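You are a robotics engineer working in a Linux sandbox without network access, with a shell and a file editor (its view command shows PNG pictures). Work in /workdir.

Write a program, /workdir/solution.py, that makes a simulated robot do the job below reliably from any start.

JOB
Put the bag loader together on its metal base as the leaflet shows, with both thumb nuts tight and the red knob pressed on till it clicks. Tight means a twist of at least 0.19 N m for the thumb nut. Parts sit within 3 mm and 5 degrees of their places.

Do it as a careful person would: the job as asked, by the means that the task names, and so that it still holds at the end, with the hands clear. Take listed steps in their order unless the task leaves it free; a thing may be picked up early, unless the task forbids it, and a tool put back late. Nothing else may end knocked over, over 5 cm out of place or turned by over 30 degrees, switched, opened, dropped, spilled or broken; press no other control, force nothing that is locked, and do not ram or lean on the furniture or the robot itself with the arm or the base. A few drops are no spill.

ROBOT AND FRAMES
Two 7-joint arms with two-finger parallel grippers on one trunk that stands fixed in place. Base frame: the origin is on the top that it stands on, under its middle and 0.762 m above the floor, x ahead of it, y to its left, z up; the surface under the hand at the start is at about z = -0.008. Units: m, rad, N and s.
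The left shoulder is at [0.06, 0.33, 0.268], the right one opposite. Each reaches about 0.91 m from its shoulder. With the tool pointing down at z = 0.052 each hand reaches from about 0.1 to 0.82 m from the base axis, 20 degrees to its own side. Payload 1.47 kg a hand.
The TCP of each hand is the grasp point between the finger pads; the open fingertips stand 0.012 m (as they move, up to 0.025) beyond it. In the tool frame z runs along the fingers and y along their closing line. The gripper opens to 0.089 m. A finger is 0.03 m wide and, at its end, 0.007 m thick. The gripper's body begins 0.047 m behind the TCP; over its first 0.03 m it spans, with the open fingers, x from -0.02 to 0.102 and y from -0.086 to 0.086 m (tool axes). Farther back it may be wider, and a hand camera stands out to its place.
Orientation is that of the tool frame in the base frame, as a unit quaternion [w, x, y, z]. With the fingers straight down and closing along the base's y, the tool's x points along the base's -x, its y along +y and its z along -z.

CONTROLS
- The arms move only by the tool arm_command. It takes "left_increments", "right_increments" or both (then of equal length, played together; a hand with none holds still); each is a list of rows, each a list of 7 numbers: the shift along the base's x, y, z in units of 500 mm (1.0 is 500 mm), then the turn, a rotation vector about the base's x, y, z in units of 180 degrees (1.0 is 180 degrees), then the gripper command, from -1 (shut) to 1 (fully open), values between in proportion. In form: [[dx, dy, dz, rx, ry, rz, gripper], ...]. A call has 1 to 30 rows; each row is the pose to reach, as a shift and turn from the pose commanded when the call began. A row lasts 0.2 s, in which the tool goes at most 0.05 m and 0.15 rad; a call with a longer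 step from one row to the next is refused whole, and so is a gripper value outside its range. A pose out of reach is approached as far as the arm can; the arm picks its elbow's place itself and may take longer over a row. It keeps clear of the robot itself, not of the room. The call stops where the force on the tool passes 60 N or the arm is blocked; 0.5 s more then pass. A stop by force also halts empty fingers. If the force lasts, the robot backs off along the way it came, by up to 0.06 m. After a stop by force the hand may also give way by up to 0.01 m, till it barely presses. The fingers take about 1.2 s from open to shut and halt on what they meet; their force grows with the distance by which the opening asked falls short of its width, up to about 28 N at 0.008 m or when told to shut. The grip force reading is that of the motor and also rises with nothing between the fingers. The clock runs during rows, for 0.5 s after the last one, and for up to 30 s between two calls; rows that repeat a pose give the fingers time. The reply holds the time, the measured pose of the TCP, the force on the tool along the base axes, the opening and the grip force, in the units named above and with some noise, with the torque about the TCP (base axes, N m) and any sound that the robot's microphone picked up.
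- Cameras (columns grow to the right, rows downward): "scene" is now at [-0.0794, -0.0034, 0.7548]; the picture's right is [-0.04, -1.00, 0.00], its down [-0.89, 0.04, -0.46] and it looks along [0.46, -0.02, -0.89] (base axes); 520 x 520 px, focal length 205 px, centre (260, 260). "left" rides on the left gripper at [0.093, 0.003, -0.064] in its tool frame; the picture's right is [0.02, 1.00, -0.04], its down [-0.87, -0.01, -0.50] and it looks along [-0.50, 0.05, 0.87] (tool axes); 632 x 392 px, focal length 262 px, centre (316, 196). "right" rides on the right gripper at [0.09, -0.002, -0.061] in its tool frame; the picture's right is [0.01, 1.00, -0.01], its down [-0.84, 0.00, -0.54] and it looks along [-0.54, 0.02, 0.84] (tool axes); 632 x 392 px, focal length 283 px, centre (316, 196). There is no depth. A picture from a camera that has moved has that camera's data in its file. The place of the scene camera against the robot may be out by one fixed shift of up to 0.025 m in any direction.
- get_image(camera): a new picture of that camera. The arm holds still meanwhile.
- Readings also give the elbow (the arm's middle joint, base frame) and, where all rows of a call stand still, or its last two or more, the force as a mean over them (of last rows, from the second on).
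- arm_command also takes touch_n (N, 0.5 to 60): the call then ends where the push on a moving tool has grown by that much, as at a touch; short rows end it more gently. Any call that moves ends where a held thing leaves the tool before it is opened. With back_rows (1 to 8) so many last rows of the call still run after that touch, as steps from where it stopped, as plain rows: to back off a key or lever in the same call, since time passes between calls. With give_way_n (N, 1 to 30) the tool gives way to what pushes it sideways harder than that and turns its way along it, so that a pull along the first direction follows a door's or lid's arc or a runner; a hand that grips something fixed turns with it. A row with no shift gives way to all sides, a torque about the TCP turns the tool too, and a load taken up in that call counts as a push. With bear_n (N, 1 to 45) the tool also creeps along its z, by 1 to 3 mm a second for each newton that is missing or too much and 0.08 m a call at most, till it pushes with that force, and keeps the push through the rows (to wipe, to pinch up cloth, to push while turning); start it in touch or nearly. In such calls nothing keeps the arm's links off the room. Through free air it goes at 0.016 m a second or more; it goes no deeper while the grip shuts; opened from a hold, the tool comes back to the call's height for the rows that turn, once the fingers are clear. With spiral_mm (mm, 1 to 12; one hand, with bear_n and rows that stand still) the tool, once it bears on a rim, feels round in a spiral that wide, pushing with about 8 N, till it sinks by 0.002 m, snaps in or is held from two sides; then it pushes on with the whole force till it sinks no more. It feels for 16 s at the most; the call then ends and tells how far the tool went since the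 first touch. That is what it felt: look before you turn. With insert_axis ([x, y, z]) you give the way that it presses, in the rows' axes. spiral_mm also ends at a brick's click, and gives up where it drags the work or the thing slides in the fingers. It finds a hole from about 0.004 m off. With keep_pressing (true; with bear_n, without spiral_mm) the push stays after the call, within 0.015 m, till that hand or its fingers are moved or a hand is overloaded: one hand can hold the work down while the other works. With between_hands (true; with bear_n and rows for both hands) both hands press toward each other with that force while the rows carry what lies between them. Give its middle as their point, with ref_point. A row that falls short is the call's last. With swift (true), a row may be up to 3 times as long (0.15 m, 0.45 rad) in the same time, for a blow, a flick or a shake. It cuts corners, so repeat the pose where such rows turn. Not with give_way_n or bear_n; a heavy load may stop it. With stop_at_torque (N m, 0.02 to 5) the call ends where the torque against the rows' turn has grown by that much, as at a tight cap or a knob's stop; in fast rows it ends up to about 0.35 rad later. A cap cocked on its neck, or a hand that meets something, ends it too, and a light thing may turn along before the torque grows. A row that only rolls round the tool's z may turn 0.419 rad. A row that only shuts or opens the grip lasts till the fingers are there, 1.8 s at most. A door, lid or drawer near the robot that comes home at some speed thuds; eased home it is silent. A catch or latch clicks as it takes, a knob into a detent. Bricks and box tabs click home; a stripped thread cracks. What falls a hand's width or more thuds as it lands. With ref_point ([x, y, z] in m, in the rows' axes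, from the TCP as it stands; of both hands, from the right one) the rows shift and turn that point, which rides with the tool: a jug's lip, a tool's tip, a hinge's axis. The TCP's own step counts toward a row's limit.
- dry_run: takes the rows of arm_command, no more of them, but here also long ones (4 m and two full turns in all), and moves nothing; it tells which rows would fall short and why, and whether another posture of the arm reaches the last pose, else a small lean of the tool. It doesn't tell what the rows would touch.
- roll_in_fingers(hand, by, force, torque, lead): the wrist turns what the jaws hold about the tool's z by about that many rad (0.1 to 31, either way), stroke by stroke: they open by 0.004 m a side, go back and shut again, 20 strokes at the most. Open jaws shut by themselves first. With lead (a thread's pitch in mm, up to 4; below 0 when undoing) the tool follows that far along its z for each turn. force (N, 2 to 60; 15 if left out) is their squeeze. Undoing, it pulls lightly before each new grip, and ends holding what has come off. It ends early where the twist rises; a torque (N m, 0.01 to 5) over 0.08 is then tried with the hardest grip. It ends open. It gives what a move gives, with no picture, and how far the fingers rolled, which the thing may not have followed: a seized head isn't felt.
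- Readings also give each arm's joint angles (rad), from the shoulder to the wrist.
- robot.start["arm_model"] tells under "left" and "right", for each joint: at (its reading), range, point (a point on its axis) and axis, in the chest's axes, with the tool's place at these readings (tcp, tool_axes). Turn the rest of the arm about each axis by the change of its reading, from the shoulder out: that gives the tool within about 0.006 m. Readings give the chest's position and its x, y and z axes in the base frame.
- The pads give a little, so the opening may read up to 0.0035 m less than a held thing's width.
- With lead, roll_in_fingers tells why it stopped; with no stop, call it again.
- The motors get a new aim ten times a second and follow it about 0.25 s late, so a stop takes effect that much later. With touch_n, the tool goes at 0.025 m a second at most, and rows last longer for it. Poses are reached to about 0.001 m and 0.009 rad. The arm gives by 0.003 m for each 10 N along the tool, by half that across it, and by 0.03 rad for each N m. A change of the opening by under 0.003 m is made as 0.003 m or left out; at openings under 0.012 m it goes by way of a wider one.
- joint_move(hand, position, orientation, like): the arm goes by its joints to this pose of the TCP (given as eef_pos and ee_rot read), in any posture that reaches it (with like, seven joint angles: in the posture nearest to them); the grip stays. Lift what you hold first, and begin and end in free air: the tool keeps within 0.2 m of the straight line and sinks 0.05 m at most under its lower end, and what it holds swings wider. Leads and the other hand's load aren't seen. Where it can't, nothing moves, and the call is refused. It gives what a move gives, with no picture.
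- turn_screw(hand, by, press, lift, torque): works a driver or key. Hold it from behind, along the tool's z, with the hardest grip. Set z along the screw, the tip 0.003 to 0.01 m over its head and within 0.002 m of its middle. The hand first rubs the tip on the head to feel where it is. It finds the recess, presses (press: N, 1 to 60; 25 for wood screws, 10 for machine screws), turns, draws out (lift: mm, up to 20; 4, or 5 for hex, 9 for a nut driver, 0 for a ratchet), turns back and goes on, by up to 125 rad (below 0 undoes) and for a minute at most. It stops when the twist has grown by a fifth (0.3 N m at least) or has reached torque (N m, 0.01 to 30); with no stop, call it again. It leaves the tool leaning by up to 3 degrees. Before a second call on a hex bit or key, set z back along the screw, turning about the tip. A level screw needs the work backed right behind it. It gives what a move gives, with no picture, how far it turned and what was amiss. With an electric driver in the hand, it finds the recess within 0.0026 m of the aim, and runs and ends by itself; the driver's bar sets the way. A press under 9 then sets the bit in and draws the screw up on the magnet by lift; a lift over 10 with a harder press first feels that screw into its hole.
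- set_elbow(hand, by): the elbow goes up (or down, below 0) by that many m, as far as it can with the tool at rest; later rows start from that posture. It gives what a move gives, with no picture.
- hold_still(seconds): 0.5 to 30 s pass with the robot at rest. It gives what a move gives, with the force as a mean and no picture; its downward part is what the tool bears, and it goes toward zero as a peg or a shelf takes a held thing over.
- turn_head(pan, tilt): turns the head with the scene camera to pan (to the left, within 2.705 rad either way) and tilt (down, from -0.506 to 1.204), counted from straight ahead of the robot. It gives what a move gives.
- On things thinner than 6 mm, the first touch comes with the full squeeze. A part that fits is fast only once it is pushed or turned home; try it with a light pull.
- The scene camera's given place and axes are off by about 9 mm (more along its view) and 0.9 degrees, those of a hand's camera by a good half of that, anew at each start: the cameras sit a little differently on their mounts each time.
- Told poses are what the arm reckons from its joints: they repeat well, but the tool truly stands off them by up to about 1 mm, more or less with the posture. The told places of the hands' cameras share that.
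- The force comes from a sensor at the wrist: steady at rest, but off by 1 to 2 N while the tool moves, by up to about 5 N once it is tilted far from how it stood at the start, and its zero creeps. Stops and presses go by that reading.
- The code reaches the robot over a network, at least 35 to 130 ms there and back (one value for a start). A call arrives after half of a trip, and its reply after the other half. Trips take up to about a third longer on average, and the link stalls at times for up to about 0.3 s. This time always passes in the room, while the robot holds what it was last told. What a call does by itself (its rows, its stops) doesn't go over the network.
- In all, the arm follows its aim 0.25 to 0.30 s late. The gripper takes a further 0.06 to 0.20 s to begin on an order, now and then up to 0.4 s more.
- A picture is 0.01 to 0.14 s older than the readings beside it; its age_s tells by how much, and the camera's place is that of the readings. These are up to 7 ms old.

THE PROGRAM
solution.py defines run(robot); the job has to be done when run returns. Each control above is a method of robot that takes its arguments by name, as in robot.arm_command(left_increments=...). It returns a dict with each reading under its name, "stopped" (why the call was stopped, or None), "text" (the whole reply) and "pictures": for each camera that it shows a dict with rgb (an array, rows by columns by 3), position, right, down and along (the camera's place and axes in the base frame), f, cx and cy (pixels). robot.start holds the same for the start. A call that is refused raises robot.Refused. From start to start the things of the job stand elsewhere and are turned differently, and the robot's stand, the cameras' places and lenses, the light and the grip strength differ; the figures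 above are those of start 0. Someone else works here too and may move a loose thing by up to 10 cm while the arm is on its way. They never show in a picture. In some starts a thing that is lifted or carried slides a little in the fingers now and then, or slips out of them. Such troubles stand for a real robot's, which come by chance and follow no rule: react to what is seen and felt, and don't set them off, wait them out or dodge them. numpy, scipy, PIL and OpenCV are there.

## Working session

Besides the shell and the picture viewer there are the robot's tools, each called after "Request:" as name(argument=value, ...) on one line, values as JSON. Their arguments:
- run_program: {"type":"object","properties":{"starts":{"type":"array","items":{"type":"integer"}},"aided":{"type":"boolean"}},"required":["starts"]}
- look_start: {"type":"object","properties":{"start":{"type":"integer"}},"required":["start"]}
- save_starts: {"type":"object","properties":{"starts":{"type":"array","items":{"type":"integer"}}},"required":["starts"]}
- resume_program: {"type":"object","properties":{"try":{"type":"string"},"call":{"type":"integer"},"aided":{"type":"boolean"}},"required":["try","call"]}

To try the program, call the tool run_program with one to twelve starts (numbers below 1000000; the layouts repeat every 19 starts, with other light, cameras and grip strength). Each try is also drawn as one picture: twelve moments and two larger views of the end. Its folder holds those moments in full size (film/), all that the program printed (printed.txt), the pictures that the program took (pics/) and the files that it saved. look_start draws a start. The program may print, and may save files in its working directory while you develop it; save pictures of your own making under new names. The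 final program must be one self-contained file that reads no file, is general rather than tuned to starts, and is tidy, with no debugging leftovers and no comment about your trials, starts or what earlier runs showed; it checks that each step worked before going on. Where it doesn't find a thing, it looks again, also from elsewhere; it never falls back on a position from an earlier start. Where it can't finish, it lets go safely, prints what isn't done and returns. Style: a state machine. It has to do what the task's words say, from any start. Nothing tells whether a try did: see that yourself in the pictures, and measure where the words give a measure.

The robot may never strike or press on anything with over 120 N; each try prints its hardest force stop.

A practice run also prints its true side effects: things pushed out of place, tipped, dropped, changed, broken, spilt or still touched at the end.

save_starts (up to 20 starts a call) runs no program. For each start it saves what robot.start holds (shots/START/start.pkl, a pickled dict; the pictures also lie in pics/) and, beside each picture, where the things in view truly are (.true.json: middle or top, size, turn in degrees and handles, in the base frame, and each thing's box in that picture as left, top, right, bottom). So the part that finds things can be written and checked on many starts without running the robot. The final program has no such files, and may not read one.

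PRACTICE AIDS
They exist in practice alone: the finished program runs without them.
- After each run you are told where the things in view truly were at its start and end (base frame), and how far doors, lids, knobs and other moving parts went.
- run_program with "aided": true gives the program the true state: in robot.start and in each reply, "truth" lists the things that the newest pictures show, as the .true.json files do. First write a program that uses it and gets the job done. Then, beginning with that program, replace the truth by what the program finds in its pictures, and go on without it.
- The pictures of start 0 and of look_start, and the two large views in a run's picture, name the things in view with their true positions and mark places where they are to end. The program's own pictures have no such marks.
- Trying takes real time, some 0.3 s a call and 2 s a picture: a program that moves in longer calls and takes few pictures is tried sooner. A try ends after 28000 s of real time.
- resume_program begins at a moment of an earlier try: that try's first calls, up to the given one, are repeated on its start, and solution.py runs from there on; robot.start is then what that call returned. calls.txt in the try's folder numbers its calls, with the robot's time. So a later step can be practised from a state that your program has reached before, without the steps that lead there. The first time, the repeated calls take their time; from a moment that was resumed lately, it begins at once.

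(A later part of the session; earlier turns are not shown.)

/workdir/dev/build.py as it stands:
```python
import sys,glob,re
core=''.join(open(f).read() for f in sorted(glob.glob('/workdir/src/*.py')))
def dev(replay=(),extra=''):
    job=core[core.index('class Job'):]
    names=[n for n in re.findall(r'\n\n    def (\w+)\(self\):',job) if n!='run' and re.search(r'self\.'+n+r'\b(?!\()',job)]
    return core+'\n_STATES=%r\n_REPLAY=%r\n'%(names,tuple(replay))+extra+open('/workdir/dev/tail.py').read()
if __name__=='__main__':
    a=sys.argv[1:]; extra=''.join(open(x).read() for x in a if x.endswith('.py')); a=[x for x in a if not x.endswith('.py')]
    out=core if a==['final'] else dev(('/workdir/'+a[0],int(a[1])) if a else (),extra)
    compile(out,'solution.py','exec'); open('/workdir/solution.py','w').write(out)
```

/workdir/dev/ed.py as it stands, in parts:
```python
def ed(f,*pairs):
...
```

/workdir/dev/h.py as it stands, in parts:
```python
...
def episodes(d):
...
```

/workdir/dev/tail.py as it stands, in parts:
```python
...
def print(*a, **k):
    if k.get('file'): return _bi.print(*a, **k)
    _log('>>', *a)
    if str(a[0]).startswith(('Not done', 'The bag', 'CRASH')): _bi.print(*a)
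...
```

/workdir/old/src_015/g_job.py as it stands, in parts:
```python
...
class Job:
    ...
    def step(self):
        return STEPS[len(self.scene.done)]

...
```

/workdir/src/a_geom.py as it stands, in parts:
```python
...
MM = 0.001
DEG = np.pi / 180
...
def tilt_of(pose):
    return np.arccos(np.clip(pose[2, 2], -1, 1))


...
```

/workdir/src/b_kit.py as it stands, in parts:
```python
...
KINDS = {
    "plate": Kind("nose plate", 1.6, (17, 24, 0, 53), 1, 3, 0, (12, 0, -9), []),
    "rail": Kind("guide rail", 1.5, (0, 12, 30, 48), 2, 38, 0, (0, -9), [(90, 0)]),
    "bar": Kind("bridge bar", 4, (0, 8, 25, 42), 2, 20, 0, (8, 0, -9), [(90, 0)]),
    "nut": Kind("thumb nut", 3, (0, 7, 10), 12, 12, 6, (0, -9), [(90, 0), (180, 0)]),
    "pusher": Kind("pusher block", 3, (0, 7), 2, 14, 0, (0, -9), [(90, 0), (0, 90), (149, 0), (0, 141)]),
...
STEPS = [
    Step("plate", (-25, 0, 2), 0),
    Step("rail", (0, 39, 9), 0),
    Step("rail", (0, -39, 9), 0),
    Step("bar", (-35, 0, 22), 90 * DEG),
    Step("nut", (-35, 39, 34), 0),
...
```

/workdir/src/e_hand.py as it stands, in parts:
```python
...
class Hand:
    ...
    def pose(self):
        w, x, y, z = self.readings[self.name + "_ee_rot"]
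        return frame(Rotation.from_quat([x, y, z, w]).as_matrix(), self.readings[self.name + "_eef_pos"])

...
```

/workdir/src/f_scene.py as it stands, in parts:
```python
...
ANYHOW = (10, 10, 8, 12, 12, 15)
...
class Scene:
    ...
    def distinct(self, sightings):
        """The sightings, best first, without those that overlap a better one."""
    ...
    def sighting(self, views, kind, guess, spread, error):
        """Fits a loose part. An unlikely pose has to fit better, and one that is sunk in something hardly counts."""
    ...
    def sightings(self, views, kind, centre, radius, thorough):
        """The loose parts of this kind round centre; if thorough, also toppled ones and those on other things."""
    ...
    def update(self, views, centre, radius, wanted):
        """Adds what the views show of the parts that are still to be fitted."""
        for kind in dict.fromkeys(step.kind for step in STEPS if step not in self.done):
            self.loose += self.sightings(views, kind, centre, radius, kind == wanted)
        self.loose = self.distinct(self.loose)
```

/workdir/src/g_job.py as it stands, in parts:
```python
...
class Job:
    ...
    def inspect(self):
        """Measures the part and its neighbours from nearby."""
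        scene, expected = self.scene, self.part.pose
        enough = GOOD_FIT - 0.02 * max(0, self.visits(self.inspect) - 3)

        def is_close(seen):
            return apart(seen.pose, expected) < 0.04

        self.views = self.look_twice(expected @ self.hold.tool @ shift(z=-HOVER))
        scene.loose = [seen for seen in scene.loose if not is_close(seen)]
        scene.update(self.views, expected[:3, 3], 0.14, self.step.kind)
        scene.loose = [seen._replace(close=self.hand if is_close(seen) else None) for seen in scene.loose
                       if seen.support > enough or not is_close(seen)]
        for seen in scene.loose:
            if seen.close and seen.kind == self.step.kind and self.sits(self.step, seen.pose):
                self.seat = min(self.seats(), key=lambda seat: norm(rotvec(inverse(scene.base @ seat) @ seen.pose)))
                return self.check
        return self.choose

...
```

```bash
cd /workdir && grep -v "^[0-9]* t[0-9]" runs/034_start71/log.txt | head -120; cat dev/tail.py
```

```text
== find_base 0 cpu 1
8 img scene
== calibrate_hand 0 cpu 2
9 dry l ok
16 img left
17 dry l ok
20 img left
21 dry l ok
24 img left
25 dry l ok
28 img left
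29 dry l ok
32 img left
   CAL [-2.59 -3.42 -6.87  2.93 -1.67  7.18] [283.3 -83.1  25.7] yaw -90.7 tilt 0.0 0.9400 0.8880 q0.70
== survey 0 cpu 5
39 dry l ok
43 img left
   see rail q0.74 [188.6  33.8   7.9] yaw 81.6 tilt 0.0; q0.67 [356.1 152.6   8.1] yaw 171.3 tilt 0.0
   see bar q0.58 [ 267.3 -193.2   10.8] yaw 6.0 tilt 0.0
   see nut q0.64 [ 379.8 -200.2    7.1] yaw 4.2 tilt 0.0; q0.49 [ 230.2 -196.8    7.1] yaw -0.7 tilt 0.0; q0.48 [ 303.7 -189.3    7.1] yaw -5.5 tilt 0.0
   see pusher q0.51 [312.   57.3   5.4] yaw 2.0 tilt 0.0
   see knob q0.67 [ 259.4 -236.1   11.5] yaw 2.2 tilt 0.0
== calibrate_hand 0 cpu 12
50 dry r ok
55 img right
56 dry r ok
59 img right
60 dry r ok
63 img right
64 dry r ok
67 img right
68 dry r ok
71 img right
   CAL [-1.82  0.25  2.72  0.46 -0.57  3.9 ] [283.6 -82.8  25.7] yaw -90.7 tilt 0.0 0.9389 0.8975 q0.72
== survey 0 cpu 15
78 dry r ok
82 img right
   see rail q0.82 [189.3  34.2   8.2] yaw 81.1 tilt 0.0
   see bar q0.74 [ 267.9 -192.5   11. ] yaw 6.0 tilt 0.0
   see nut q0.82 [ 268.3 -343.9   -0.8] yaw 1.9 tilt 0.0; q0.78 [ 380.  -199.3    7.3] yaw 1.0 tilt 0.0; q0.53 [ 304.5 -188.2    7.3] yaw 3.4 tilt 0.0
   see pusher q0.66 [313.1  66.1  -2.5] yaw 1.7 tilt 0.0
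   see knob q0.66 [ 260.5 -235.3   11.8] yaw 0.6 tilt 0.0
== choose 0 cpu 22
== survey 0 cpu 22
83 dry r ok
86 img right
   see bar q0.76 [ 266.7 -192.2   11. ] yaw 6.0 tilt 0.0
   see nut q0.83 [ 380.  -198.5    7.3] yaw 0.7 tilt 0.0; q0.77 [ 267.7 -342.7   -0.8] yaw -1.2 tilt 0.0
   see knob q0.60 [ 259.8 -234.7   11.8] yaw 1.5 tilt 0.0
== choose 0 cpu 33
== survey 0 cpu 33
91 dry l ok
96 img left
   see rail q0.75 [355.5 151.9   7.9] yaw 171.3 tilt 0.0; q0.73 [187.1  32.8   7.9] yaw 81.6 tilt 0.0
   see pusher q0.69 [315.7  57.1   5.1] yaw 1.8 tilt 0.0; q0.42 [327.3 154.3   5.1] yaw 171.9 tilt 0.0
== choose 0 cpu 45
== survey 0 cpu 45
97 dry l ok
100 img left
   see rail q0.72 [355.  153.3   7.9] yaw 171.0 tilt 0.0; q0.71 [186.3  34.2   7.8] yaw 81.4 tilt 0.0
   see bar q0.69 [ 265.2 -193.5   10.6] yaw 6.2 tilt 0.0
   see nut q0.71 [ 378.  -199.7    6.9] yaw 4.4 tilt 0.0; q0.48 [ 228.8 -197.3    6.9] yaw 4.8 tilt 0.0; q0.44 [ 301.9 -189.2    6.9] yaw 1.1 tilt 0.0
   see pusher q0.70 [319.4  60.   -2.9] yaw 1.5 tilt 0.0
   see knob q0.67 [ 258.3 -236.4   11.4] yaw 4.9 tilt 0.0
== choose 0 cpu 56
== survey 0 cpu 56
107 dry r ok
112 img right
   see plate q0.44 [475.  -79.1  42. ] yaw -96.5 tilt 10.8
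   see rail q0.78 [354.7 153.7   8.2] yaw 170.9 tilt 0.0
   see bar q0.76 [ 265.5 -193.2   11. ] yaw 6.0 tilt 0.0
   see nut q0.83 [ 266.2 -345.    -0.8] yaw -0.4 tilt 0.0; q0.80 [ 378.3 -199.5    7.3] yaw 0.2 tilt 0.0; q0.41 [ 302.  -189.     7.3] yaw 3.6 tilt 0.0
   see pusher q0.66 [315.1  59.1   5.5] yaw 1.8 tilt 0.0
   see knob q0.59 [ 258.5 -235.9   11.8] yaw 0.9 tilt 0.0
== choose 0 cpu 68
113 dry r ok
== inspect 0 cpu 70
114 dry r ok
118 img right
121 img right
   see plate q0.70 [337.2 -60.6  24. ] yaw -92.9 tilt 57.2; q0.44 [505.7 -79.5  68.1] yaw 89.3 tilt 10.3
   see nut q0.85 [ 379.5 -199.7    7.2] yaw 1.2 tilt 0.0
== choose 0 cpu 82
122 dry r ok
== inspect 0 cpu 91
123 dry r ok
128 img right
131 img right
   see bar q0.82 [ 267.1 -193.3   10.8] yaw 6.1 tilt 0.0
   see nut q0.77 [ 380.4 -200.1    7.1] yaw -1.2 tilt 0.0; q0.57 [ 303.5 -188.7    7.3] yaw 1.6 tilt 0.0
== choose 0 cpu 101
== survey 0 cpu 101
132 dry r ok
137 img right
   see rail q0.82 [185.   40.7   0.2] yaw 81.3 tilt 0.0
   see bar q0.73 [ 267.2 -193.9   10.9] yaw 6.3 tilt 0.0
   see nut q0.80 [ 267.9 -345.    -0.8] yaw -0.5 tilt 0.0; q0.73 [ 380.2 -200.2    7.3] yaw -1.3 tilt 0.0; q0.45 [ 303.6 -189.7    7.3] yaw -8.7 tilt 0.0
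   see knob q0.63 [ 260.1 -236.4   11.8] yaw 1.1 tilt 0.0
== choose 0 cpu 113
== survey 0 cpu 113
142 dry l ok
147 img left
   see rail q0.76 [355.6 152.8   8. ] yaw 171.2 tilt 0.0; q0.73 [188.1  34.6   7.8] yaw 81.6 tilt 0.0
   see nut q0.69 [ 379.3 -198.1    6.9] yaw 1.7 tilt 0.0; q0.64 [ 229.2 -195.3    6.9] yaw -3.5 tilt 0.0
   see pusher q0.52 [314.3  52.4   5.1] yaw 1.6 tilt 0.0
== choose 0 cpu 124
== survey 0 cpu 124
148 dry l ok
152 img left
   see rail q0.72 [356.5 153.5   7.9] yaw 171.4 tilt 0.0; q0.71 [188.4  34.1   7.8] yaw 81.8 tilt 0.0
   see bar q0.65 [ 266.5 -193.9   10.6] yaw 6.1 tilt 0.0
   see pusher q0.53 [316.   61.9   5.2] yaw 1.6 tilt 0.0
   see knob q0.57 [ 259.7 -236.3   11.4] yaw 1.1 tilt 0.0
== choose 0 cpu 135
== survey 0 cpu 135
159 dry r ok
164 img right
   see rail q0.81 [188.4  35.1   8.3] yaw 81.7 tilt 0.0
   see bar q0.72 [ 267.2 -192.7   11. ] yaw 5.9 tilt 0.0
   see nut q0.83 [ 380.5 -199.5    7.3] yaw -2.2 tilt 0.0; q0.76 [ 268.3 -343.4   -0.8] yaw -2.4 tilt 0.0; q0.45 [ 230.3 -196.4    7.3] yaw -2.6 tilt 0.0


# ======== development wrapper (not part of the final program)
import pickle as _pk, time as _tm, traceback as _tb, glob as _gl, re as _re, os as _os
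np.set_printoptions(precision=2, suppress=True, linewidth=200)
_LOG = open('log.txt', 'w'); _N = [0]; _REC = []; _FITS = []
def _log(*a): print(*a, file=_LOG, flush=True)
import builtins as _bi
def print(*a, **k):
    if k.get('file'): return _bi.print(*a, **k)
    _log('>>', *a)
    if str(a[0]).startswith(('Not done', 'The bag', 'CRASH')): _bi.print(*a)
_STD = _re.compile(r'^(time|left_|right_|chest|head pan|(left|right) joints allow|taken|stops so far)')
def _loadrec(d):
    rec = _pk.load(open(d + '/rec.pkl', 'rb')); files = sorted(f for f in _gl.glob(d + '/pics/*.png') if '/000_' not in f)
    files.sort(key=lambda f: int(_os.path.basename(f).split('_')[0]))
    for name, kw, r in rec:
        if name == 'get_image' and isinstance(r, dict):
            r['pictures'][kw['camera']]['rgb'] = cv2.imread(files.pop(0))[..., ::-1]
    return rec
def _strip(r):
    r = dict(r); r['pictures'] = {c: {k: v for k, v in p.items() if k != 'rgb'} for c, p in (r.get('pictures') or {}).items()}; return r
class _Proxy:
    def __init__(s, robot, replay=None, upto=0):
        s._r = robot; s.Refused = robot.Refused; s._q = []
        if replay:
            rec = _loadrec(replay); s.start = rec[0][2]; s._q = rec[1:upto + 1]
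        else: s.start = robot.start
        _REC.append(('start', {}, _strip(s.start)))
    def __getattr__(s, name):
        def f(**kw):
            _N[0] += 1
            try:
                if s._q:
                    n, _, r = s._q.pop(0); assert n == name, ('replay differs', _N[0], n, name)
                    if not isinstance(r, dict): raise s.Refused(r)
                else: r = getattr(s._r, name)(**kw)
            except s.Refused as e:
                _REC.append((name, kw, str(e))); _log(_N[0], name, 'REFUSED', e); raise
            _REC.append((name, kw, _strip(r)))
            h = kw.get('hand') or ('left' if 'left_increments' in kw else 'right')
            extra = ' | '.join(l for l in r['text'].split('\n') if not _STD.match(l))
            opt = {k: (round(v, 2) if isinstance(v, float) else v) for k, v in kw.items() if not k.endswith('increments') and k not in ('hand', 'position', 'orientation', 'like')}
            if name == 'get_image': _log(_N[0], 'img', kw['camera'])
            elif name == 'dry_run': _log(_N[0], 'dry', h[0], 'ok' if 'every row' in extra else extra[:200])
            else:
                rows = kw.get(h + '_increments'); d = ''
                if rows: d = 'n%d d%s' % (len(rows), (np.array(rows[-1][:3]) * 500).round(1))
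                _log(_N[0], 't%.0f' % r['time'], '' if name == 'arm_command' else name, h[0], d, opt or '', 'p', (np.array(r[h + '_eef_pos']) * 1000).round(1), 'F', r[h + '_wrist_force'], 'w%.1f' % (r[h + '_gripper_width'] * 1000), 'g%.0f' % r[h + '_grasp_force'], 'q7 %.1f' % r[h + '_joint angles'][6], extra)
            return r
        return f
def _six(D): return np.r_[D[:3, 3] * 1000, rotvec(D) / DEG]
def _pp(P): return '%s yaw %.1f tilt %.1f' % ((P[:3, 3] * 1000).round(1), yaw_of(P) / DEG, tilt_of(P) / DEG)
_QUIET = [0]; _JOB = []; _ST = ['']; _EP = []
_v0 = View.__init__
def _v1(s, *a, **k): _v0(s, *a, **k); s.n = _N[0]
View.__init__ = _v1
def _kind(shape):
    return next((k for k, v in _JOB[0].scene.kit.shapes.items() if v is shape), '?') if _JOB else '?'
def _keep(v, kind, P, q): _FITS.append(dict(n=v.n, kind=kind, pose=P, q=q, cam=v.pose, tool=v.tool if v.camera else None, opening=v.opening, s=(_JOB[0].scene.kit.across, _JOB[0].scene.kit.height)))
_fp = fit_pose
def fit_pose(views, shape, pose, *a, **k):
    P, q = _fp(views, shape, pose, *a, **k)
    if not _QUIET[0]:
        _log('   fit', _kind(shape), 'q%.2f' % q, _pp(P), 'd', np.r_[(P[:3, 3] - pose[:3, 3]) * 1000, rotvec(P @ inverse(pose)) / DEG]); _keep(views[-1], _kind(shape), P, q)
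    return P, q
_cal = calibrate
def calibrate(views, *a):
    P, kit, q = _cal(views, *a); _log('   CAL', views[0].camera.error * 1000, _pp(P), '%.4f %.4f q%.2f' % (kit.across, kit.height, q)); return P, kit, q
_OWNER = next(c for c in list(globals().values()) if isinstance(c, type) and 'sightings' in vars(c))
_sg = _OWNER.sightings
def _sg1(s, view, kind, *a, **k):
    _QUIET[0] += 1
    try: out = _sg(s, view, kind, *a, **k)
    finally: _QUIET[0] -= 1
    if out: _log('   see', kind, '; '.join('q%.2f %s' % (x.support, _pp(x.pose)) for x in out))
    for x in out:
        for v in view: _keep(v, kind, x.pose, x.support)
    return out
_OWNER.sightings = _sg1
_up = Scene.update
def _up1(s, views, centre, radius, wanted):
    c = views[0].camera
    _EP.append(dict(state=_ST[0], ns=[v.n for v in views], opening=views[0].opening, mount=c.mount.copy(), error=c.error.copy(), s=(s.kit.across, s.kit.height), base=s.base.copy(), done={STEPS.index(k): v.copy() for k, v in s.done.items()}, centre=centre, radius=radius, wanted=wanted))
    return _up(s, views, centre, radius, wanted)
Scene.update = _up1
_si = Scene.sits
def _si1(s, step, pose, *a):
    ok = _si(s, step, pose, *a); P = inverse(s.base) @ pose; e = (P - s.kit.seat(step))[:3, 3] * 1000
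    if norm(e) < 15 and (abs(e[2]) > 1e-6 or not ok): _log('>> sits', STEPS.index(step), ok, e.round(1), 'tilt %.1f yaw %.1f' % (tilt_of(P) / DEG, (yaw_of(P) / DEG + 45) % 90 - 45))
    return ok
Scene.sits = _si1
_pl = Hand.play
def _pl1(s, poses, **o):
    r = _pl(s, poses, **o)
    if s.aim is poses[-1]: _REC[-1][2]['lag'] = (s.pose - s.aim)[:3, 3]
    return r
Hand.play = _pl1
def _wrap(name):
    f = getattr(Job, name)
    def g(s, *a):
        _ST[0] = name; _log('==', name, STEPS.index(s.step) if s.step else 8, 'cpu %.0f' % _tm.process_time()); return f(s, *a)
    g.__name__ = name; setattr(Job, name, g)
for _n in _STATES: _wrap(_n)
def _judge(robot, job):
    T = robot.get_image(camera='scene')['truth']; B = [t for t in T if t['name'] == 'loader base'] or [t for r in _REC if isinstance(r[2], dict) for t in r[2].get('truth', []) if t['name'] == 'loader base'][-1:]
    b = B[0]; kit = job.scene.kit; sz = b['size'][2] / 0.068; s = b['size'][0] / 0.12
    P = frame(pos=(*b['centre'][:2], b['foot_top_z'][0] + 0.03 * sz)) @ turn(z=b['yaw'] * DEG); out = []
    for st in STEPS:
        name = {'knob': 'pusher knob'}.get(st.kind, KINDS[st.kind].name); want = np.array(st.seat) * (s, s, sz)
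        C = [(apply(inverse(P), (*t['centre'][:2], t['foot_top_z'][0] + 0.006 * sz if st.kind == 'pusher' else t['centre'][2])) * 1000 - want, t) for t in T if t['name'] == name]
        if not C: out.append('?'); continue
        e, t = min(C, key=lambda c: norm(c[0])); dy = 0 if KINDS[st.kind].symmetry > 2 else abs((t['yaw'] - b['yaw'] + 45) % 90 - 45)
        out.append('%.0f' % norm(e) + ('!%s' % e.round(0) if norm(e) > 2.4 else '') + ('!a%.0f' % max(dy, t['tilt']) if max(dy, t['tilt']) > 2.5 else ''))
    _log('>> JUDGE', ' '.join(out))
def run(robot):
    job = Job(_Proxy(robot, *_REPLAY)); _JOB.append(job)
    if '_hook' in globals(): _hook(job)
    try:
        job.run()
        if 'truth' in robot.start: _judge(robot, job)
    except Exception:
        _log(_tb.format_exc()); print('CRASH', _tb.format_exc()[-300:])
    finally:
        _pk.dump(_REC, open('rec.pkl', 'wb')); _pk.dump(_FITS, open('fits.pkl', 'wb')); _pk.dump(_EP, open('eps.pkl', 'wb'))
```

```bash
cd /workdir && cat dev/show.py | head -40; python3 dev/show.py 034_start71 118 121 128 131 full=1 cols=2; sed -n '/^113 dry/,/^132 dry/p' runs/034_start71/log.txt
```

```text
# show.py run n [n...]  : draws the fits made on these pictures
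exec(open('/workdir/dev/h.py').read())
a=[x for x in sys.argv[1:] if '=' not in x]; o=dict(x.split('=') for x in sys.argv[1:] if '=' in x)
rec,fits=loadrec(a[0]); ims=[]
for n in map(int,a[1:]):
    F=[f for f in fits if f['n']==n]
    v=getview(rec,n,F[0] if F else None)
    kit=Kit(*F[0]['s']) if F else None
    im=draw(v,[(kit.shapes[f['kind']],f['pose']) for f in F if f['kind'] in kit.shapes and 'raw' not in o],sc=float(o.get('sc',2)),pad=int(o.get('pad',20)),crop='full' not in o)
    cv2.putText(im,str(n),(5,18),0,0.6,(0,255,255),2); ims.append(im)
sheet(ims,int(o.get('cols',2)))
113 dry r ok
== inspect 0 cpu 70
114 dry r ok
115 t428 joint_move r   p [ 382.1 -102.7  191.8] F [-0.1, 0.4, 0.0] w88.5 g0 q7 -1.1 
116 t431 joint_move r   p [461.  -82.7 137. ] F [-0.1, 0.2, 0.0] w88.5 g0 q7 0.4 
117 t432  r n2 d[0. 0. 0.]  p [460.8 -82.9 137. ] F [0.0, 0.1, 0.1] w88.5 g0 q7 0.4 
118 img right
119 t434 joint_move r   p [461.3 -83.  136.9] F [0.1, 0.2, 0.2] w88.5 g0 q7 -0.7 
120 t435  r n2 d[0. 0. 0.]  p [461.3 -82.9 136.9] F [-0.1, 0.1, 0.3] w88.5 g0 q7 -0.7 
121 img right
   see plate q0.70 [337.2 -60.6  24. ] yaw -92.9 tilt 57.2; q0.44 [505.7 -79.5  68.1] yaw 89.3 tilt 10.3
   see nut q0.85 [ 379.5 -199.7    7.2] yaw 1.2 tilt 0.0
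== choose 0 cpu 82
122 dry r ok
== inspect 0 cpu 91
123 dry r ok
124 t457  r n2 d[0. 0. 7.]  p [460.8 -83.  144.3] F [-0.2, 0.0, 0.1] w88.5 g0 q7 -0.7 
125 t460 joint_move r   p [374.4 -64.  145. ] F [0.0, -0.1, 0.1] w88.5 g0 q7 0.3 
126 t462 joint_move r   p [287.3 -44.4 145.2] F [0.1, 0.1, 0.2] w88.5 g0 q7 1.3 
127 t463  r n2 d[0. 0. 0.]  p [287.5 -44.4 145.2] F [0.3, 0.1, 0.2] w88.5 g0 q7 1.3 
128 img right
129 t465 joint_move r   p [287.4 -44.5 145. ] F [0.0, 0.1, 0.4] w88.5 g0 q7 0.3 
130 t466  r n2 d[0. 0. 0.]  p [287.5 -44.5 145.1] F [0.1, 0.1, 0.4] w88.5 g0 q7 0.3 
131 img right
   see bar q0.82 [ 267.1 -193.3   10.8] yaw 6.1 tilt 0.0
   see nut q0.77 [ 380.4 -200.1    7.1] yaw -1.2 tilt 0.0; q0.57 [ 303.5 -188.7    7.3] yaw 1.6 tilt 0.0
== choose 0 cpu 101
== survey 0 cpu 101
132 dry r ok
```

View /workdir/view/a.jpg

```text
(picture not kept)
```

```bash
cd /workdir && cat src/b_kit.py src/d_find.py; cat dev/ed.py; cat dev/t36.py
```

```text
# ---------------------------------------------------------------- the kit and the gripper

# bite: how far the pads reach below the middle; grips: how far off its middle to hold it, the best first;
# symmetry: how many turns about z leave it the same; entry: the lift at which it is clear of what locates it;
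# proud: how high it rests before it is fastened;
# rests: heights over the board at which it may lie; falls: turns about x and y by which it may lie toppled.
# Lengths are mm of the drawing, angles degrees.
Kind = collections.namedtuple("Kind", "name bite grips symmetry entry proud rests falls")
KINDS = {
    "plate": Kind("nose plate", 1.6, (17, 24, 0, 53), 1, 3, 0, (12, 0, -9), []),
    "rail": Kind("guide rail", 1.5, (0, 12, 30, 48), 2, 38, 0, (0, -9), [(90, 0)]),
    "bar": Kind("bridge bar", 4, (0, 8, 25, 42), 2, 20, 0, (8, 0, -9), [(90, 0)]),
    "nut": Kind("thumb nut", 3, (0, 7, 10), 12, 12, 6, (0, -9), [(90, 0), (180, 0)]),
    "pusher": Kind("pusher block", 3, (0, 7), 2, 14, 0, (0, -9), [(90, 0), (0, 90), (149, 0), (0, 141)]),
    "knob": Kind("red knob", 2, (0, 7), 12, 11, 1, (0, -9), [(73, 0), (90, 0), (180, 0)]),
}

# The leaflet's steps in their order: the part, its middle on the base (mm of the drawing) and its turn.
Step = collections.namedtuple("Step", "kind seat yaw")
STEPS = [
    Step("plate", (-25, 0, 2), 0),
    Step("rail", (0, 39, 9), 0),
    Step("rail", (0, -39, 9), 0),
    Step("bar", (-35, 0, 22), 90 * DEG),
    Step("nut", (-35, 39, 34), 0),
    Step("nut", (-35, -39, 34), 0),
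    Step("pusher", (28, 0, 10), 90 * DEG),
    Step("knob", (28, 0, 39), 0),
]
CLAMPED = STEPS[1:4]
PUSHER, KNOB = SLIDING = STEPS[-2:]


class Kit:
    """The kit's drawing in mm, stretched to the measured scale across and in height.

    A part's origin is the middle of its body, x runs along it and the jaws close along its y.
    The base's origin is the middle of its top; its studs stand on the side of negative x.
    """

    def __init__(self, across=0.95, height=0.95):
        self.across, self.height = across, height
        self.mm = np.array([across, across, height]) * MM
        arc = np.linspace(90, 270, 21) * DEG
        outline = [*zip(35 * np.cos(arc) - 50, 28 * np.sin(arc)), (85, -28), (85, 28)]
        posts = [lathe([(2.9, 0), (2.9, top - 1.3), (1.8, top)], x, y, 16)
                 for x, top in ((-35, 38), (35, 13.5)) for y in (-39, 39)]
        stem = [lathe([(8, 6), (8, 16)]), lathe([(3.8, 16), (3.8, 24.8), (2.7, 26.3)], sides=16)]
        head = lathe([(8, -8), (12.9, 0), (12.9, 9), (8.9, 13)], sides=32)
        nut = apply(turn(z=15 * DEG), lathe([(14, -3), (14, 8)], sides=12))
        board = [box((-300, 260), (-120, 180), (-39, -30)), box((-67, 67), (-57, 57), (-30, -22)),
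                 *[box((x - 5, x + 5), (102, 168), (-30, -18)) for x in (-70, 30)],
                 *[box((100, 140), (y - 4, y + 4), (-30, -22)) for y in (-55, -5)]]
        table = box((-900, 900), (-900, 900), (-80, -39))
        behind = [(x, y, z) for x in (-330, 290) for y, z in ((192, -39), (360, 230), (420, 230), (420, -39))]
        self.board = Shape([piece * self.mm for piece in (*board, table)], spacing=30 * MM)
        self.leaflet_zone = Shape([behind * self.mm], spacing=50 * MM)
        self.countersinks = {"rail": box((-35, 35), [0], [9]), "bar": box((-39, 39), [0], [4])}
        self.shapes = {
            "base": self.shape([box((-60, 60), (-50, 50), (-30, 0)), *posts], [], "white", 1.0),
            "plate": self.shape([[(x, y, z) for x, y in outline for z in (-2, 2)]],
                                [(4.8, 1.2, 15), (4.8, 1.2, 70)], "black"),
            "rail": self.shape([box((-58, 58), (-9, 9), (-9, 9))], [(3.9, 8, -35), (3.9, 8, 35)], "blue"),
            "bar": self.shape([box((-52, 52), (-12, 12), (-4, 4))], [(3.9, 3, -39), (3.9, 3, 39)], "yellow"),
            "nut": self.shape([nut, lathe([(7, -8), (7, -3)])], [(3, 8, 0)], "yellow"),
            "pusher": self.shape([box((-28, 28), (-15, 15), (-6, 6)), *stem], [], "white", 0.5),
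            "knob": self.shape([head, lathe([(8, -13), (8, -8)])], [], "red"),
        }

    def shape(self, pieces, holes, colour, bevel=0.0):
        lines = [(a * self.mm, b * self.mm, *normals) for radius, z, x in holes for side in (1, -1)
                 for a, b, *normals in rim(radius, side * z, x)]
        return Shape([np.asarray(piece) * self.mm for piece in pieces], lines, colour, bevel * MM)

    def at(self, x, y, z):
        return frame(pos=self.mm * (x, y, z))

    def seat(self, step):
        return self.at(*step.seat) @ turn(z=step.yaw)


FULL_OPENING = 88.9 * MM


def pad_end(opening):
    """How far the pads end beyond the TCP; the fingers swing on links of 55 mm."""
    return np.sqrt(0.055 ** 2 - (opening / 2 - 9 * MM) ** 2) - 31.1 * MM


def fingertips(opening):
    return pad_end(opening) + 1.4 * MM


@functools.lru_cache(maxsize=None)
def finger_cover(opening_mm):
    """A slightly oversized pair of fingers: what they hide from the hand's camera."""
    inner, tip = opening_mm / 2 - 1, pad_end(opening_mm * MM) / MM + 2
    finger = np.vstack([box((-17.5, 17.5), (inner, inner + 9), (tip - 60, tip)),
                        box((-8, 8), (inner, inner + 19), (tip - 60, tip - 5)),
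                        box((-17, 17), (inner, inner + 38), (tip - 70, tip - 42))])
    return Shape([finger * (1, side, 1) * MM for side in (1, -1)], spacing=1.0)


@functools.lru_cache(maxsize=None)
def gripper_shape(opening_mm):
    """Fingers, knuckles, body and camera in the tool frame, with the pads ending at z = 0."""
    inner, back = opening_mm / 2, pad_end(opening_mm * MM) / MM
    finger = np.vstack([box((-16, 16), (inner, inner + 6.5), (-40, 1.4)),
                        box((-6, 6), [inner + 15], [-8]), box((-16, 16), [inner + 34], (-68, -52))])
    body = [box((-20, 20), (-inner - 42, inner + 42), (-back - 100, -back - 50)),
            lathe([(40, -back - 77), (55, -back - 150), (55, -back - 300)], sides=8),
            box((0, 116), (-26, 26), (-back - 115, -back - 46))]
    return Shape([piece * MM for piece in (finger, finger * (1, -1, 1), *body)], spacing=10 * MM)


# ---------------------------------------------------------------- finding things

def spot(view, shape, centre, radius, cover=(), cell=2 * MM, count=4, stance=np.eye(4)):
    """Searches the level plane round centre for the shape's outline and colour.

    Gives the best matches as (score, pose).
    """
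    ticks = np.arange(-radius, radius, cell)
    ground = np.stack(np.broadcast_arrays(ticks[None], ticks[:, None], 0.0), axis=-1) + centre
    pixels = view.pixels(apply(inverse(view.pose), ground))
    coarse = ground[1::3, 1::3]
    hidden = np.zeros(coarse.shape[:2], bool)
    for other, pose in [*cover, *view.fingers()]:
        eye, points = (apply(inverse(pose), p) for p in (view.pose[:3, 3], coarse.reshape(-1, 3)))
        hidden |= other.hides(eye, points).reshape(hidden.shape)
    hidden = cv2.resize(hidden.astype(np.float32), ground.shape[:2]) > 0.1
    shown = view.within(pixels) & ~hidden
    if shown.sum() < 100:
        return []
    top = sample(view.rgb, pixels)
    level = np.log(top + 25)
    warmth = cv2.GaussianBlur(2 * level[..., 0] - level[..., 1] - level[..., 2], (0, 0), 1)
    dx, dy = (cv2.Sobel(np.dstack([level, 1.5 * warmth]), -1, *order) / 8 for order in ((1, 0), (0, 1)))
    strength = (dx ** 2 + dy ** 2).sum(axis=2)
    strength += 0.02 ** 2 + 3 * np.percentile(strength[shown], 40)
    dark = np.percentile(top[shown].mean(axis=1), 30)
    if shape.colour == "white":
        paint = (top.min(axis=2) / dark - 1.1).clip(0, 0.6) / 0.6
    elif shape.colour == "black":
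        board = np.percentile(warmth[shown & (top.mean(axis=2) < 1.3 * dark)], 30)
        paint = (1.6 - top.max(axis=2) / dark).clip(0, 0.7) / 0.7 * (0.3 + (warmth - board) / 0.12).clip(0, 1)
    else:
        paint = sample(view.paint(shape.colour), pixels)
    layers = [(dx ** 2 - dy ** 2).sum(axis=2) / strength, 2 * (dx * dy).sum(axis=2) / strength, paint]
    layers = [cv2.GaussianBlur(np.float32(layer * shown), (0, 0), 0.7) for layer in layers]

    corners = apply(stance, np.vstack(shape.pieces))[:, :2] / cell
    sides = ConvexHull(corners).equations
    size = int(norm(corners).max()) + 6
    patch = np.stack(np.meshgrid(*[np.arange(-size, size + 1)] * 2), axis=-1)
    is_round = np.ptp(sides[:, 2]) < 0.5
    span = np.pi if (-corners @ sides[:, :2].T + sides[:, 2]).max() < 0.5 else 2 * np.pi
    yaws = [0.0] if is_round else np.arange(0, span, 2.5 / size)
    scores = []
    for yaw in yaws:
        normals = sides[:, :2] @ turn(z=yaw)[:2, :2].T
        gaps = patch @ normals.T + sides[:, 2]
        gap, (nx, ny) = gaps.max(axis=2), np.moveaxis(normals[gaps.argmax(axis=2)], 2, 0)
        edge, inside, around = (1 - abs(gap)).clip(0), gap < 0, (gap > 1) & (gap < 5)
        kernels = [(nx ** 2 - ny ** 2) * edge / edge.sum(), 2 * nx * ny * edge / edge.sum(),
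                   inside / inside.sum() - around / around.sum()]
        scores.append(sum(cv2.filter2D(layer, -1, kernel, borderType=cv2.BORDER_CONSTANT)
                          for layer, kernel in zip(layers, kernels)) / 2)
    score, best_yaw = np.max(scores, axis=0), np.argmax(scores, axis=0)
    matches = []
    for _ in range(count):
        peak = np.unravel_index(score.argmax(), score.shape)
        matches.append((score[peak], frame(pos=ground[peak]) @ turn(z=yaws[best_yaw[peak]]) @ stance))
        score[shape.distance(apply(inverse(matches[-1][1]), ground.reshape(-1, 3))).reshape(score.shape) < 7 * MM] = 0
    return matches


def countersink_contrast(views, kit, kind, pose):
    """How unevenly the light falls round a part's holes. Only its upper face is countersunk."""
    circles = np.vstack([ring(radius, 0, sides=16) for radius in (3, 3.5, 4, 5, 7)])
    ticks, contrasts = np.linspace(-1.8, 1.8, 37), []
    for view, hole in itertools.product(views, kit.countersinks.get(kind, [])):
        around = apply(pose, (hole + circles) * kit.mm)
        points = apply(pose, (hole + box(ticks, ticks, [0])[:, None] + circles) * kit.mm)
        pixels = view.pixels(apply(inverse(view.pose), points))
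        hidden = any(finger.hides(apply(inverse(tool), view.pose[:3, 3]), apply(inverse(tool), around)).any()
                     for finger, tool in view.fingers())
        if view.within(pixels).all() and not hidden:
            colours = sample(view.rgb, pixels).reshape(-1, 5, 16, 3)
            chroma = np.ptp(colours[:, :3], axis=3)
            centred = colours[((chroma[..., :8] - chroma[..., 8:]) ** 2).sum(axis=(1, 2)).argmin()].sum(axis=2)
            cone, flat = np.fft.rfft(centred[3:])[:, 1] / (8 * centred[4].mean())
            contrasts.append(abs(cone - flat * 5 / 7))
    return np.median(contrasts) if len(contrasts) > 2 else np.inf


# ---------------------------------------------------------------- calibrating a hand's camera

def finger_outlines():
    """The straight edges of each fully open finger, as the hand's camera sees them (tool frame)."""
    half = FULL_OPENING / MM / 2
    edges = [((-15, half, -20), (-15, half, 8), (-1, 0, 0), (0, -1, 0)),
             ((-12, half, 11.3), (11, half, 11.3), (0, 0, 1), (0, -1, 0)),
             ((16, half + 2, 9.9), (16, half + 5.5, 9.9), (0, 0, 1), (1, 0, 0)),
             ((16, half + 6.5, -3), (16, half + 6.5, 8), (0, 1, 0), (1, 0, 0))]
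    return [Shape([], [np.array(edge) * (1, side, 1) * [[MM], [MM], [1], [1]] for edge in edges],
                  "black", spacing=0.5 * MM) for side in (1, -1)]


def find_fingers(blend):
    """The shift of the camera that brings the fingers' outlines onto the dark fingers in the picture."""
    to_camera = inverse(blend.camera.mount)
    edges = [visible_edges(blend, shape, to_camera) for shape in finger_outlines()]
    points, normals = (np.vstack([edge[k] for edge in edges])[::4] for k in (0, 2))
    across, along = np.arange(-18, 18.1, 1.5), np.arange(-30, 30.1, 2)
    shifts = box(across, across, along) * MM
    pixels = blend.pixels(apply(to_camera, points) - shifts[:, None])
    level = np.log(blend.rgb.mean(axis=2) + 10)
    contrast = (sample(level, pixels + 3 * normals) - sample(level, pixels - 3 * normals)).clip(-0.5, 0.5)
    return shifts[(contrast * blend.within(pixels)).sum(axis=1).argmax()]


def calibrate(views, kit, near):
    """Measures a camera's error, the base's pose and the kit's scale from views all round the base.

    Gives the base's pose, the kit, and the lesser of the base's and the fingers' support.
    """
    camera, base = views[0].camera, kit.shapes["base"]
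    blend = copy.copy(views[0])
    blend.rgb = np.mean([view.rgb for view in views], axis=0)
    camera.error = np.r_[find_fingers(blend), 0, 0, 0]
    # Unknowns: camera error, base shift and turn, two scales, finger spread, then each view's arm error.
    spread = np.r_[[0.01] * 10, 0.06, 0.1, 0.2 * MM, ([0.4 * MM] * 3 + [0.0012] * 3) * len(views)]
    fingers = [(blend, shape, lambda u, side=side: inverse(camera.mount @ nudge(u[:6])) @ shift(y=side * u[12]), [])
               for shape, side in zip(finger_outlines(), (1, -1))]

    def attempt(guess, start, reach):
        def pose(u):
            return nudged(guess, np.r_[u[6:9], 0, 0, u[9]])

        def place(u, k):
            eye = views[k].told @ nudge(u[:6]) @ nudge(u[13 + 6 * k:19 + 6 * k])
            return inverse(eye) @ pose(u) @ np.diag([1 + u[10], 1 + u[10], 1 + u[11], 1])

        tracks = [(view, base, functools.partial(place, k=k), view.fingers()) for k, view in enumerate(views)]
        unknowns, evidence = fit_edges(tracks + fingers, spread, reach, start)
        return support(evidence[:-2]), support(evidence[-2:]), pose(unknowns), unknowns

    start = np.r_[camera.error, np.zeros(len(spread) - 6)]
    guesses = [spot(views[0], base, near + rise * UP, 0.14, cell=3 * MM, count=1)[0][1] for rise in (-0.01, 0, 0.01)]
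    _, _, rough, start = max((attempt(guess, start, 14) for guess in guesses), key=lambda a: a[0])
    start[6:10] = 0
    results = []
    for half_turn, stretch in itertools.product((0, np.pi), (-0.1, 0, 0.1)):
        start[11] = stretch
        results.append(attempt(rough @ turn(z=half_turn), start, 5))
    on_base, on_fingers, pose, unknowns = max(results, key=lambda a: a[0])
    camera.error = unknowns[:6]
    return pose, Kit(kit.across * (1 + unknowns[10]), kit.height * (1 + unknowns[11])), min(on_base, on_fingers)
def ed(f,*pairs):
    p='/workdir/'+f; s=open(p).read()
    for old,new in zip(pairs[::2],pairs[1::2]):
        if isinstance(old,tuple):
            a=s.index(old[0]); b=s.index(old[1],a+1) if old[1] else len(s); s=s[:a]+new+s[b:]
        else:
            assert s.count(old)==1,(s.count(old),old); s=s.replace(old,new)
    open(p,'w').write(s)
# collect close episodes of toppled nuts / knobs / pushers
exec(open('/workdir/dev/h.py').read())
out=[]
for d in sorted(os.listdir('/workdir/runs')):
    if not os.path.exists('/workdir/runs/'+d+'/eps.pkl') or not os.path.isdir('/workdir/runs/'+d+'/pics'): continue
    try: E=list(episodes(d))
    except Exception as x: continue
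    for k,(e,get,T,sc) in enumerate(E):
        if len(e['ns'])<2: continue
        for t in T:
            if t['name']==NAME.get(e['wanted']) and norm(np.subtract(t['centre'],e['centre'])[:2])<0.04 and all(norm((sc.base@p)[:3,3]-t['centre'])>0.012 for s,p in sc.done.items() if s.kind==e['wanted']):
                out.append((d,k,e['wanted'],t['tilt'],t['centre']))
pickle.dump(out,open('/tmp/cases.pkl','wb'))
print(sorted(collections.Counter((o[2],int(round(o[3]/30)*30)) for o in out).items()))
```

```bash
cd /workdir && cat dev/h.py; cat dev/t39.py | head -40
```

```text
import glob,pickle,json,sys,time
for _f in sorted(glob.glob('/workdir/src/*.py')): exec(compile(open(_f).read(),_f,'exec'))
np.set_printoptions(precision=2,suppress=True,linewidth=170)
def draw(v,items,sc=3,pad=15,cover=(),crop=True):
    im=cv2.resize((255*(v.rgb.clip(0,255)/255.)**0.7).astype(np.uint8),None,fx=sc,fy=sc,interpolation=cv2.INTER_CUBIC)[...,::-1].copy(); al=[]
    for k,(sh,P) in enumerate(items):
        uv=(visible_edges(v,sh,inverse(v.pose)@P,cover)[1]+0.5)*sc-0.5; al.append(uv)
        for p in uv: cv2.circle(im,tuple((p*16).round().astype(int)),12,[(0,255,0),(255,0,255),(255,255,0)][k%3],-1,cv2.LINE_AA,4)
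    if not crop or not al or not len(np.vstack(al)): return im[::-1,::-1].copy()
    al=np.vstack(al); lo=(al.min(0)-pad*sc).clip(0).astype(int); hi=(al.max(0)+pad*sc).astype(int)
    return im[lo[1]:hi[1],lo[0]:hi[0]][::-1,::-1].copy()
def sheet(ims,cols,out='/workdir/view/a.jpg'):
    H=max(i.shape[0] for i in ims);W=max(i.shape[1] for i in ims)
    ims=[np.pad(i,((0,H-i.shape[0]),(0,W-i.shape[1]),(0,0))) for i in ims]
    while len(ims)%cols: ims.append(ims[0]*0)
    cv2.imwrite(out,np.vstack([np.hstack(ims[i:i+cols]) for i in range(0,len(ims),cols)]),[1,93])
def load4(st):
    S=pickle.load(open(f'/workdir/runs/004_start{st}/shots.pkl','rb')); s0=pickle.load(open(f'/workdir/shots/{st}/start.pkl','rb'))
    T=json.load(open(f'/workdir/shots/{st}/pics/000_scene.true.json'))['things']
    out=[]; C={}
    for h in('left','right'):
        q=s0[h+'_ee_rot']; tool=frame(Rotation.from_quat([*q[1:],q[0]]).as_matrix(),s0[h+'_eef_pos'])
        C[h]=Camera(); C[h].note_mount(inverse(tool)@View(s0['pictures'][h]).told)
    for s in S:
        h=s['cam']
        if h=='scene': continue
        v=View(s['pictures'][h],C[h]); v.h=h; v.tag=s['tag']; out.append(v)
    return out,T
import os
def loadrec(d):
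    d=d if d.startswith('/') else '/workdir/runs/'+d
    rec=pickle.load(open(d+'/rec.pkl','rb')); files=sorted((f for f in glob.glob(d+'/pics/*.png') if '/000_' not in f),key=lambda f:int(os.path.basename(f).split('_')[0]))
    for name,kw,r in rec:
        if name=='get_image' and isinstance(r,dict): r['file']=files.pop(0) if files else None
    return rec,pickle.load(open(d+'/fits.pkl','rb'))
def getview(rec,n,fit=None):
    name,kw,r=rec[n]; p=dict(r['pictures'][kw['camera']]); p['rgb']=cv2.imread(r['file'])[...,::-1]
    v=View(p)
    if fit is not None and fit['tool'] is not None:
        t=View(dict(rec[fit['n']][2]['pictures'][kw['camera']],rgb=np.zeros((4,4,3)))).told
        c=Camera(); c.mount=inverse(fit['tool'])@t; D=inverse(t)@fit['cam']; c.error=np.r_[D[:3,3],rotvec(D)]; v.camera=c
        v.opening=next(r[2][kw['camera']+'_gripper_width'] for r in rec[n::-1] if isinstance(r[2],dict) and 'time' in r[2] and r[0]!='dry_run')
    return v
import re
NAME={k:v.name for k,v in KINDS.items()}; NAME['knob']='pusher knob'
def episodes(d):
    rec,fits=loadrec(d); kits={}
    for e in pickle.load(open('/workdir/runs/'+d+'/eps.pkl','rb')):
        sc=Scene([(0,0),(.06,.33),(.06,-.33)]); sc.kit=kits.get(e['s']) or kits.setdefault(e['s'],Kit(*e['s'])); sc.base=e['base']; sc.done={STEPS[k]:v for k,v in e['done'].items()}
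        def get(e=e):
            c=Camera(); c.mount=e['mount']; c.error=e['error']; V=[getview(rec,n) for n in e['ns']]
            for v in V: v.camera=c; v.opening=e['opening']
            return V
        T=[]
        for n in e['ns'][::-1]: T+=[t for t in rec[n][2].get('truth',[]) if not any(u['name']==t['name'] and norm(np.subtract(u['centre'],t['centre']))<.004 for u in T)]
        yield e,get,T,sc
exec(open('/workdir/dev/h.py').read())
for s in ((.9,.83),(1.05,1.08)):
  sc=Scene([(5,5)]); sc.kit=Kit(*s)
  for kind in KINDS:
   for fall in [(0,0)]+KINDS[kind].falls:
    P=turn(*np.multiply(fall,DEG)); P=shift(-.2,0,sc.height(0)-sc.kit.shapes[kind].extent(P)[0])@P
    seen=Sighting(kind,P,1); out=[]; t=time.time(); H=sorted(holds(sc,seen),key=lambda h:h.cost); t=time.time()-t
    for h in H:
        T=P@h.tool; r=clearance(*gripper_at(T,h.opening,h.width),sc.ground())
        if r>-MM:
            x='c%.1f lean%.0f w%.0f %s r%.1f'%(h.cost,np.arcsin(T[2,0])/DEG,h.width/MM,((inverse(h.tool)[[0,2],3]-(0,pad_end(h.width)))/MM).round(),r/MM)
            if not any(o[:12]==x[:12] for o in out): out.append(x)
        if len(out)>1: break
    print(kind,fall,len(H),' | '.join(out))
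```

```bash
cd /workdir && cat > dev/t42.py <<'E'
exec(open('/workdir/dev/h.py').read())
for falls in ([],[(55,0),(-55,0)]):
    KINDS['plate']=KINDS['plate']._replace(falls=falls); print(falls)
    for k,(e,get,T,sc) in enumerate(episodes('034_start71')):
        if e['wanted']!='plate' or k>11: continue
        t=time.time(); out=sc.sightings(get(),'plate',e['centre'],e['radius'],True)
        print(' ',k,e['state'],e['ns'],'%.1fs'%(time.time()-t),'; '.join('q%.2f %s t%.0f'%(x.support,(x.pose[:3,3]*1000).round(),tilt_of(x.pose)/DEG) for x in out))
E
python3 dev/t42.py
```

```text
[]
  2 survey [86] 6.6s 
  3 survey [96] 6.5s 
  4 survey [100] 6.7s 
  5 survey [112] 6.3s q0.44 [475. -79.  42.] t11
  6 inspect [118, 121] 10.5s q0.70 [337. -61.  24.] t57; q0.44 [506. -79.  68.] t10
  7 inspect [128, 131] 8.2s 
  8 survey [137] 7.0s 
  9 survey [147] 6.7s 
  10 survey [152] 6.8s 
  11 survey [164] 6.5s 
[(55, 0), (-55, 0)]
  2 survey [86] 18.8s q0.57 [ 345. -299.   42.] t57; q0.48 [ 125. -619.   70.] t48; q0.44 [ 436. -182.   33.] t55; q0.43 [ 318. -291.   55.] t57
  3 survey [96] 18.9s 
  4 survey [100] 19.6s q0.48 [421.  66.  33.] t55
  5 survey [112] 20.4s q0.53 [335. -60.  23.] t55; q0.44 [475. -79.  42.] t11
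  6 inspect [118, 121] 26.3s q0.70 [337. -61.  24.] t57
  7 inspect [128, 131] 23.6s q0.77 [338. -60.  25.] t58
  8 survey [137] 17.8s q0.49 [337. -78.  23.] t55; q0.43 [ 154. -356.   15.] t55; q0.42 [ 340. -103.   50.] t61; q0.41 [ 343. -110.   69.] t64
  9 survey [147] 18.9s q0.49 [343. -30.  51.] t65; q0.48 [345. -17.  68.] t64; q0.48 [336. -59.  22.] t55
  10 survey [152] 17.4s q0.47 [339. -67.  41.] t61; q0.44 [337. -61.  22.] t55; q0.42 [339. -74.  60.] t64
  11 survey [164] 18.3s 
```

```bash
cd /workdir && cp -r src old/src_034 && cat > /tmp/e12.py <<'E'
exec(open('/workdir/dev/ed.py').read())
ed('src/g_job.py','''        scene.update(self.views, expected[:3, 3], 0.14, self.step.kind)
''','''        if tilt_of(expected) > 30 * DEG:
            # A part that lies askew may show too little from here to be found anew.
            scene.loose.append(scene.sighting(self.views, self.step.kind, expected, ANYHOW, 6 * MM))
        scene.update(self.views, expected[:3, 3], 0.14, self.step.kind)
''')
ed('src/f_scene.py',('''        for kind in dict.fromkeys(step.kind for step in STEPS if step not in self.done):''',None),
'''        kinds = dict.fromkeys(step.kind for step in STEPS if step not in self.done)
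        for kind in kinds:
            self.loose += self.sightings(views, kind, centre, radius, kind == wanted)
        self.loose = self.distinct(seen for seen in self.loose if seen.kind in kinds)
''')
E
python3 /tmp/e12.py; python3 dev/lint.py; python3 dev/build.py; tail -8 src/f_scene.py
```

```text
        return self.distinct(seen for seen in found if seen.support > FAINT_FIT)

    def update(self, views, centre, radius, wanted):
        """Adds what the views show of the parts that are still to be fitted."""
        kinds = dict.fromkeys(step.kind for step in STEPS if step not in self.done)
        for kind in kinds:
            self.loose += self.sightings(views, kind, centre, radius, kind == wanted)
        self.loose = self.distinct(seen for seen in self.loose if seen.kind in kinds)
```

Request:
resume_program(try="033_start71", call=143, aided=true)

```text
start 71: the program ran to its end; ended at 1704 s after 716 calls; force stops 0; side effects: none; picture: runs/035_start71/film.png
truly, at the start (base frame, m): nose plate middle [0.409, -0.066, 0.013], turned -104.0 degrees; guide rail middle [0.189, 0.034, 0.009], turned -99.0 degrees; guide rail middle [0.356, 0.152, 0.009], turned -9.0 degrees; bridge bar middle [0.267, -0.193, 0.011], turned 96.0 degrees; pusher block middle [0.317, 0.057, 0.015], turned 92.0 degrees; thumb nut middle [0.268, -0.344, 0.0], turned -118.0 degrees; thumb nut middle [0.38, -0.2, 0.008], turned -136.0 degrees; pusher knob middle [0.26, -0.236, 0.012], turned -178.0 degrees; bag loader leaflet middle [0.574, -0.057, 0.104], turned -91.0 degrees; loader base middle [0.284, -0.083, 0.031], turned -91.0 degrees; bag loader kitting board middle [0.312, -0.065, 0.002], turned -91.0 degrees
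truly, at the end (base frame, m): nose plate middle [0.284, -0.059, 0.029], turned -91.0 degrees; guide rail middle [0.321, -0.083, 0.035], turned -91.0 degrees; guide rail middle [0.248, -0.083, 0.035], turned -91.0 degrees; bridge bar middle [0.285, -0.05, 0.046], turned 89.0 degrees; pusher block middle [0.284, -0.108, 0.045], turned 89.0 degrees; thumb nut middle [0.248, -0.049, 0.057], turned 67.0 degrees; thumb nut middle [0.321, -0.05, 0.057], turned 40.0 degrees; pusher knob middle [0.284, -0.108, 0.061], turned -148.0 degrees; loader base middle [0.284, -0.083, 0.031], turned -91.0 degrees; bag loader kitting board middle [0.312, -0.065, 0.002], turned -91.0 degrees
The bag loader is put together.
```

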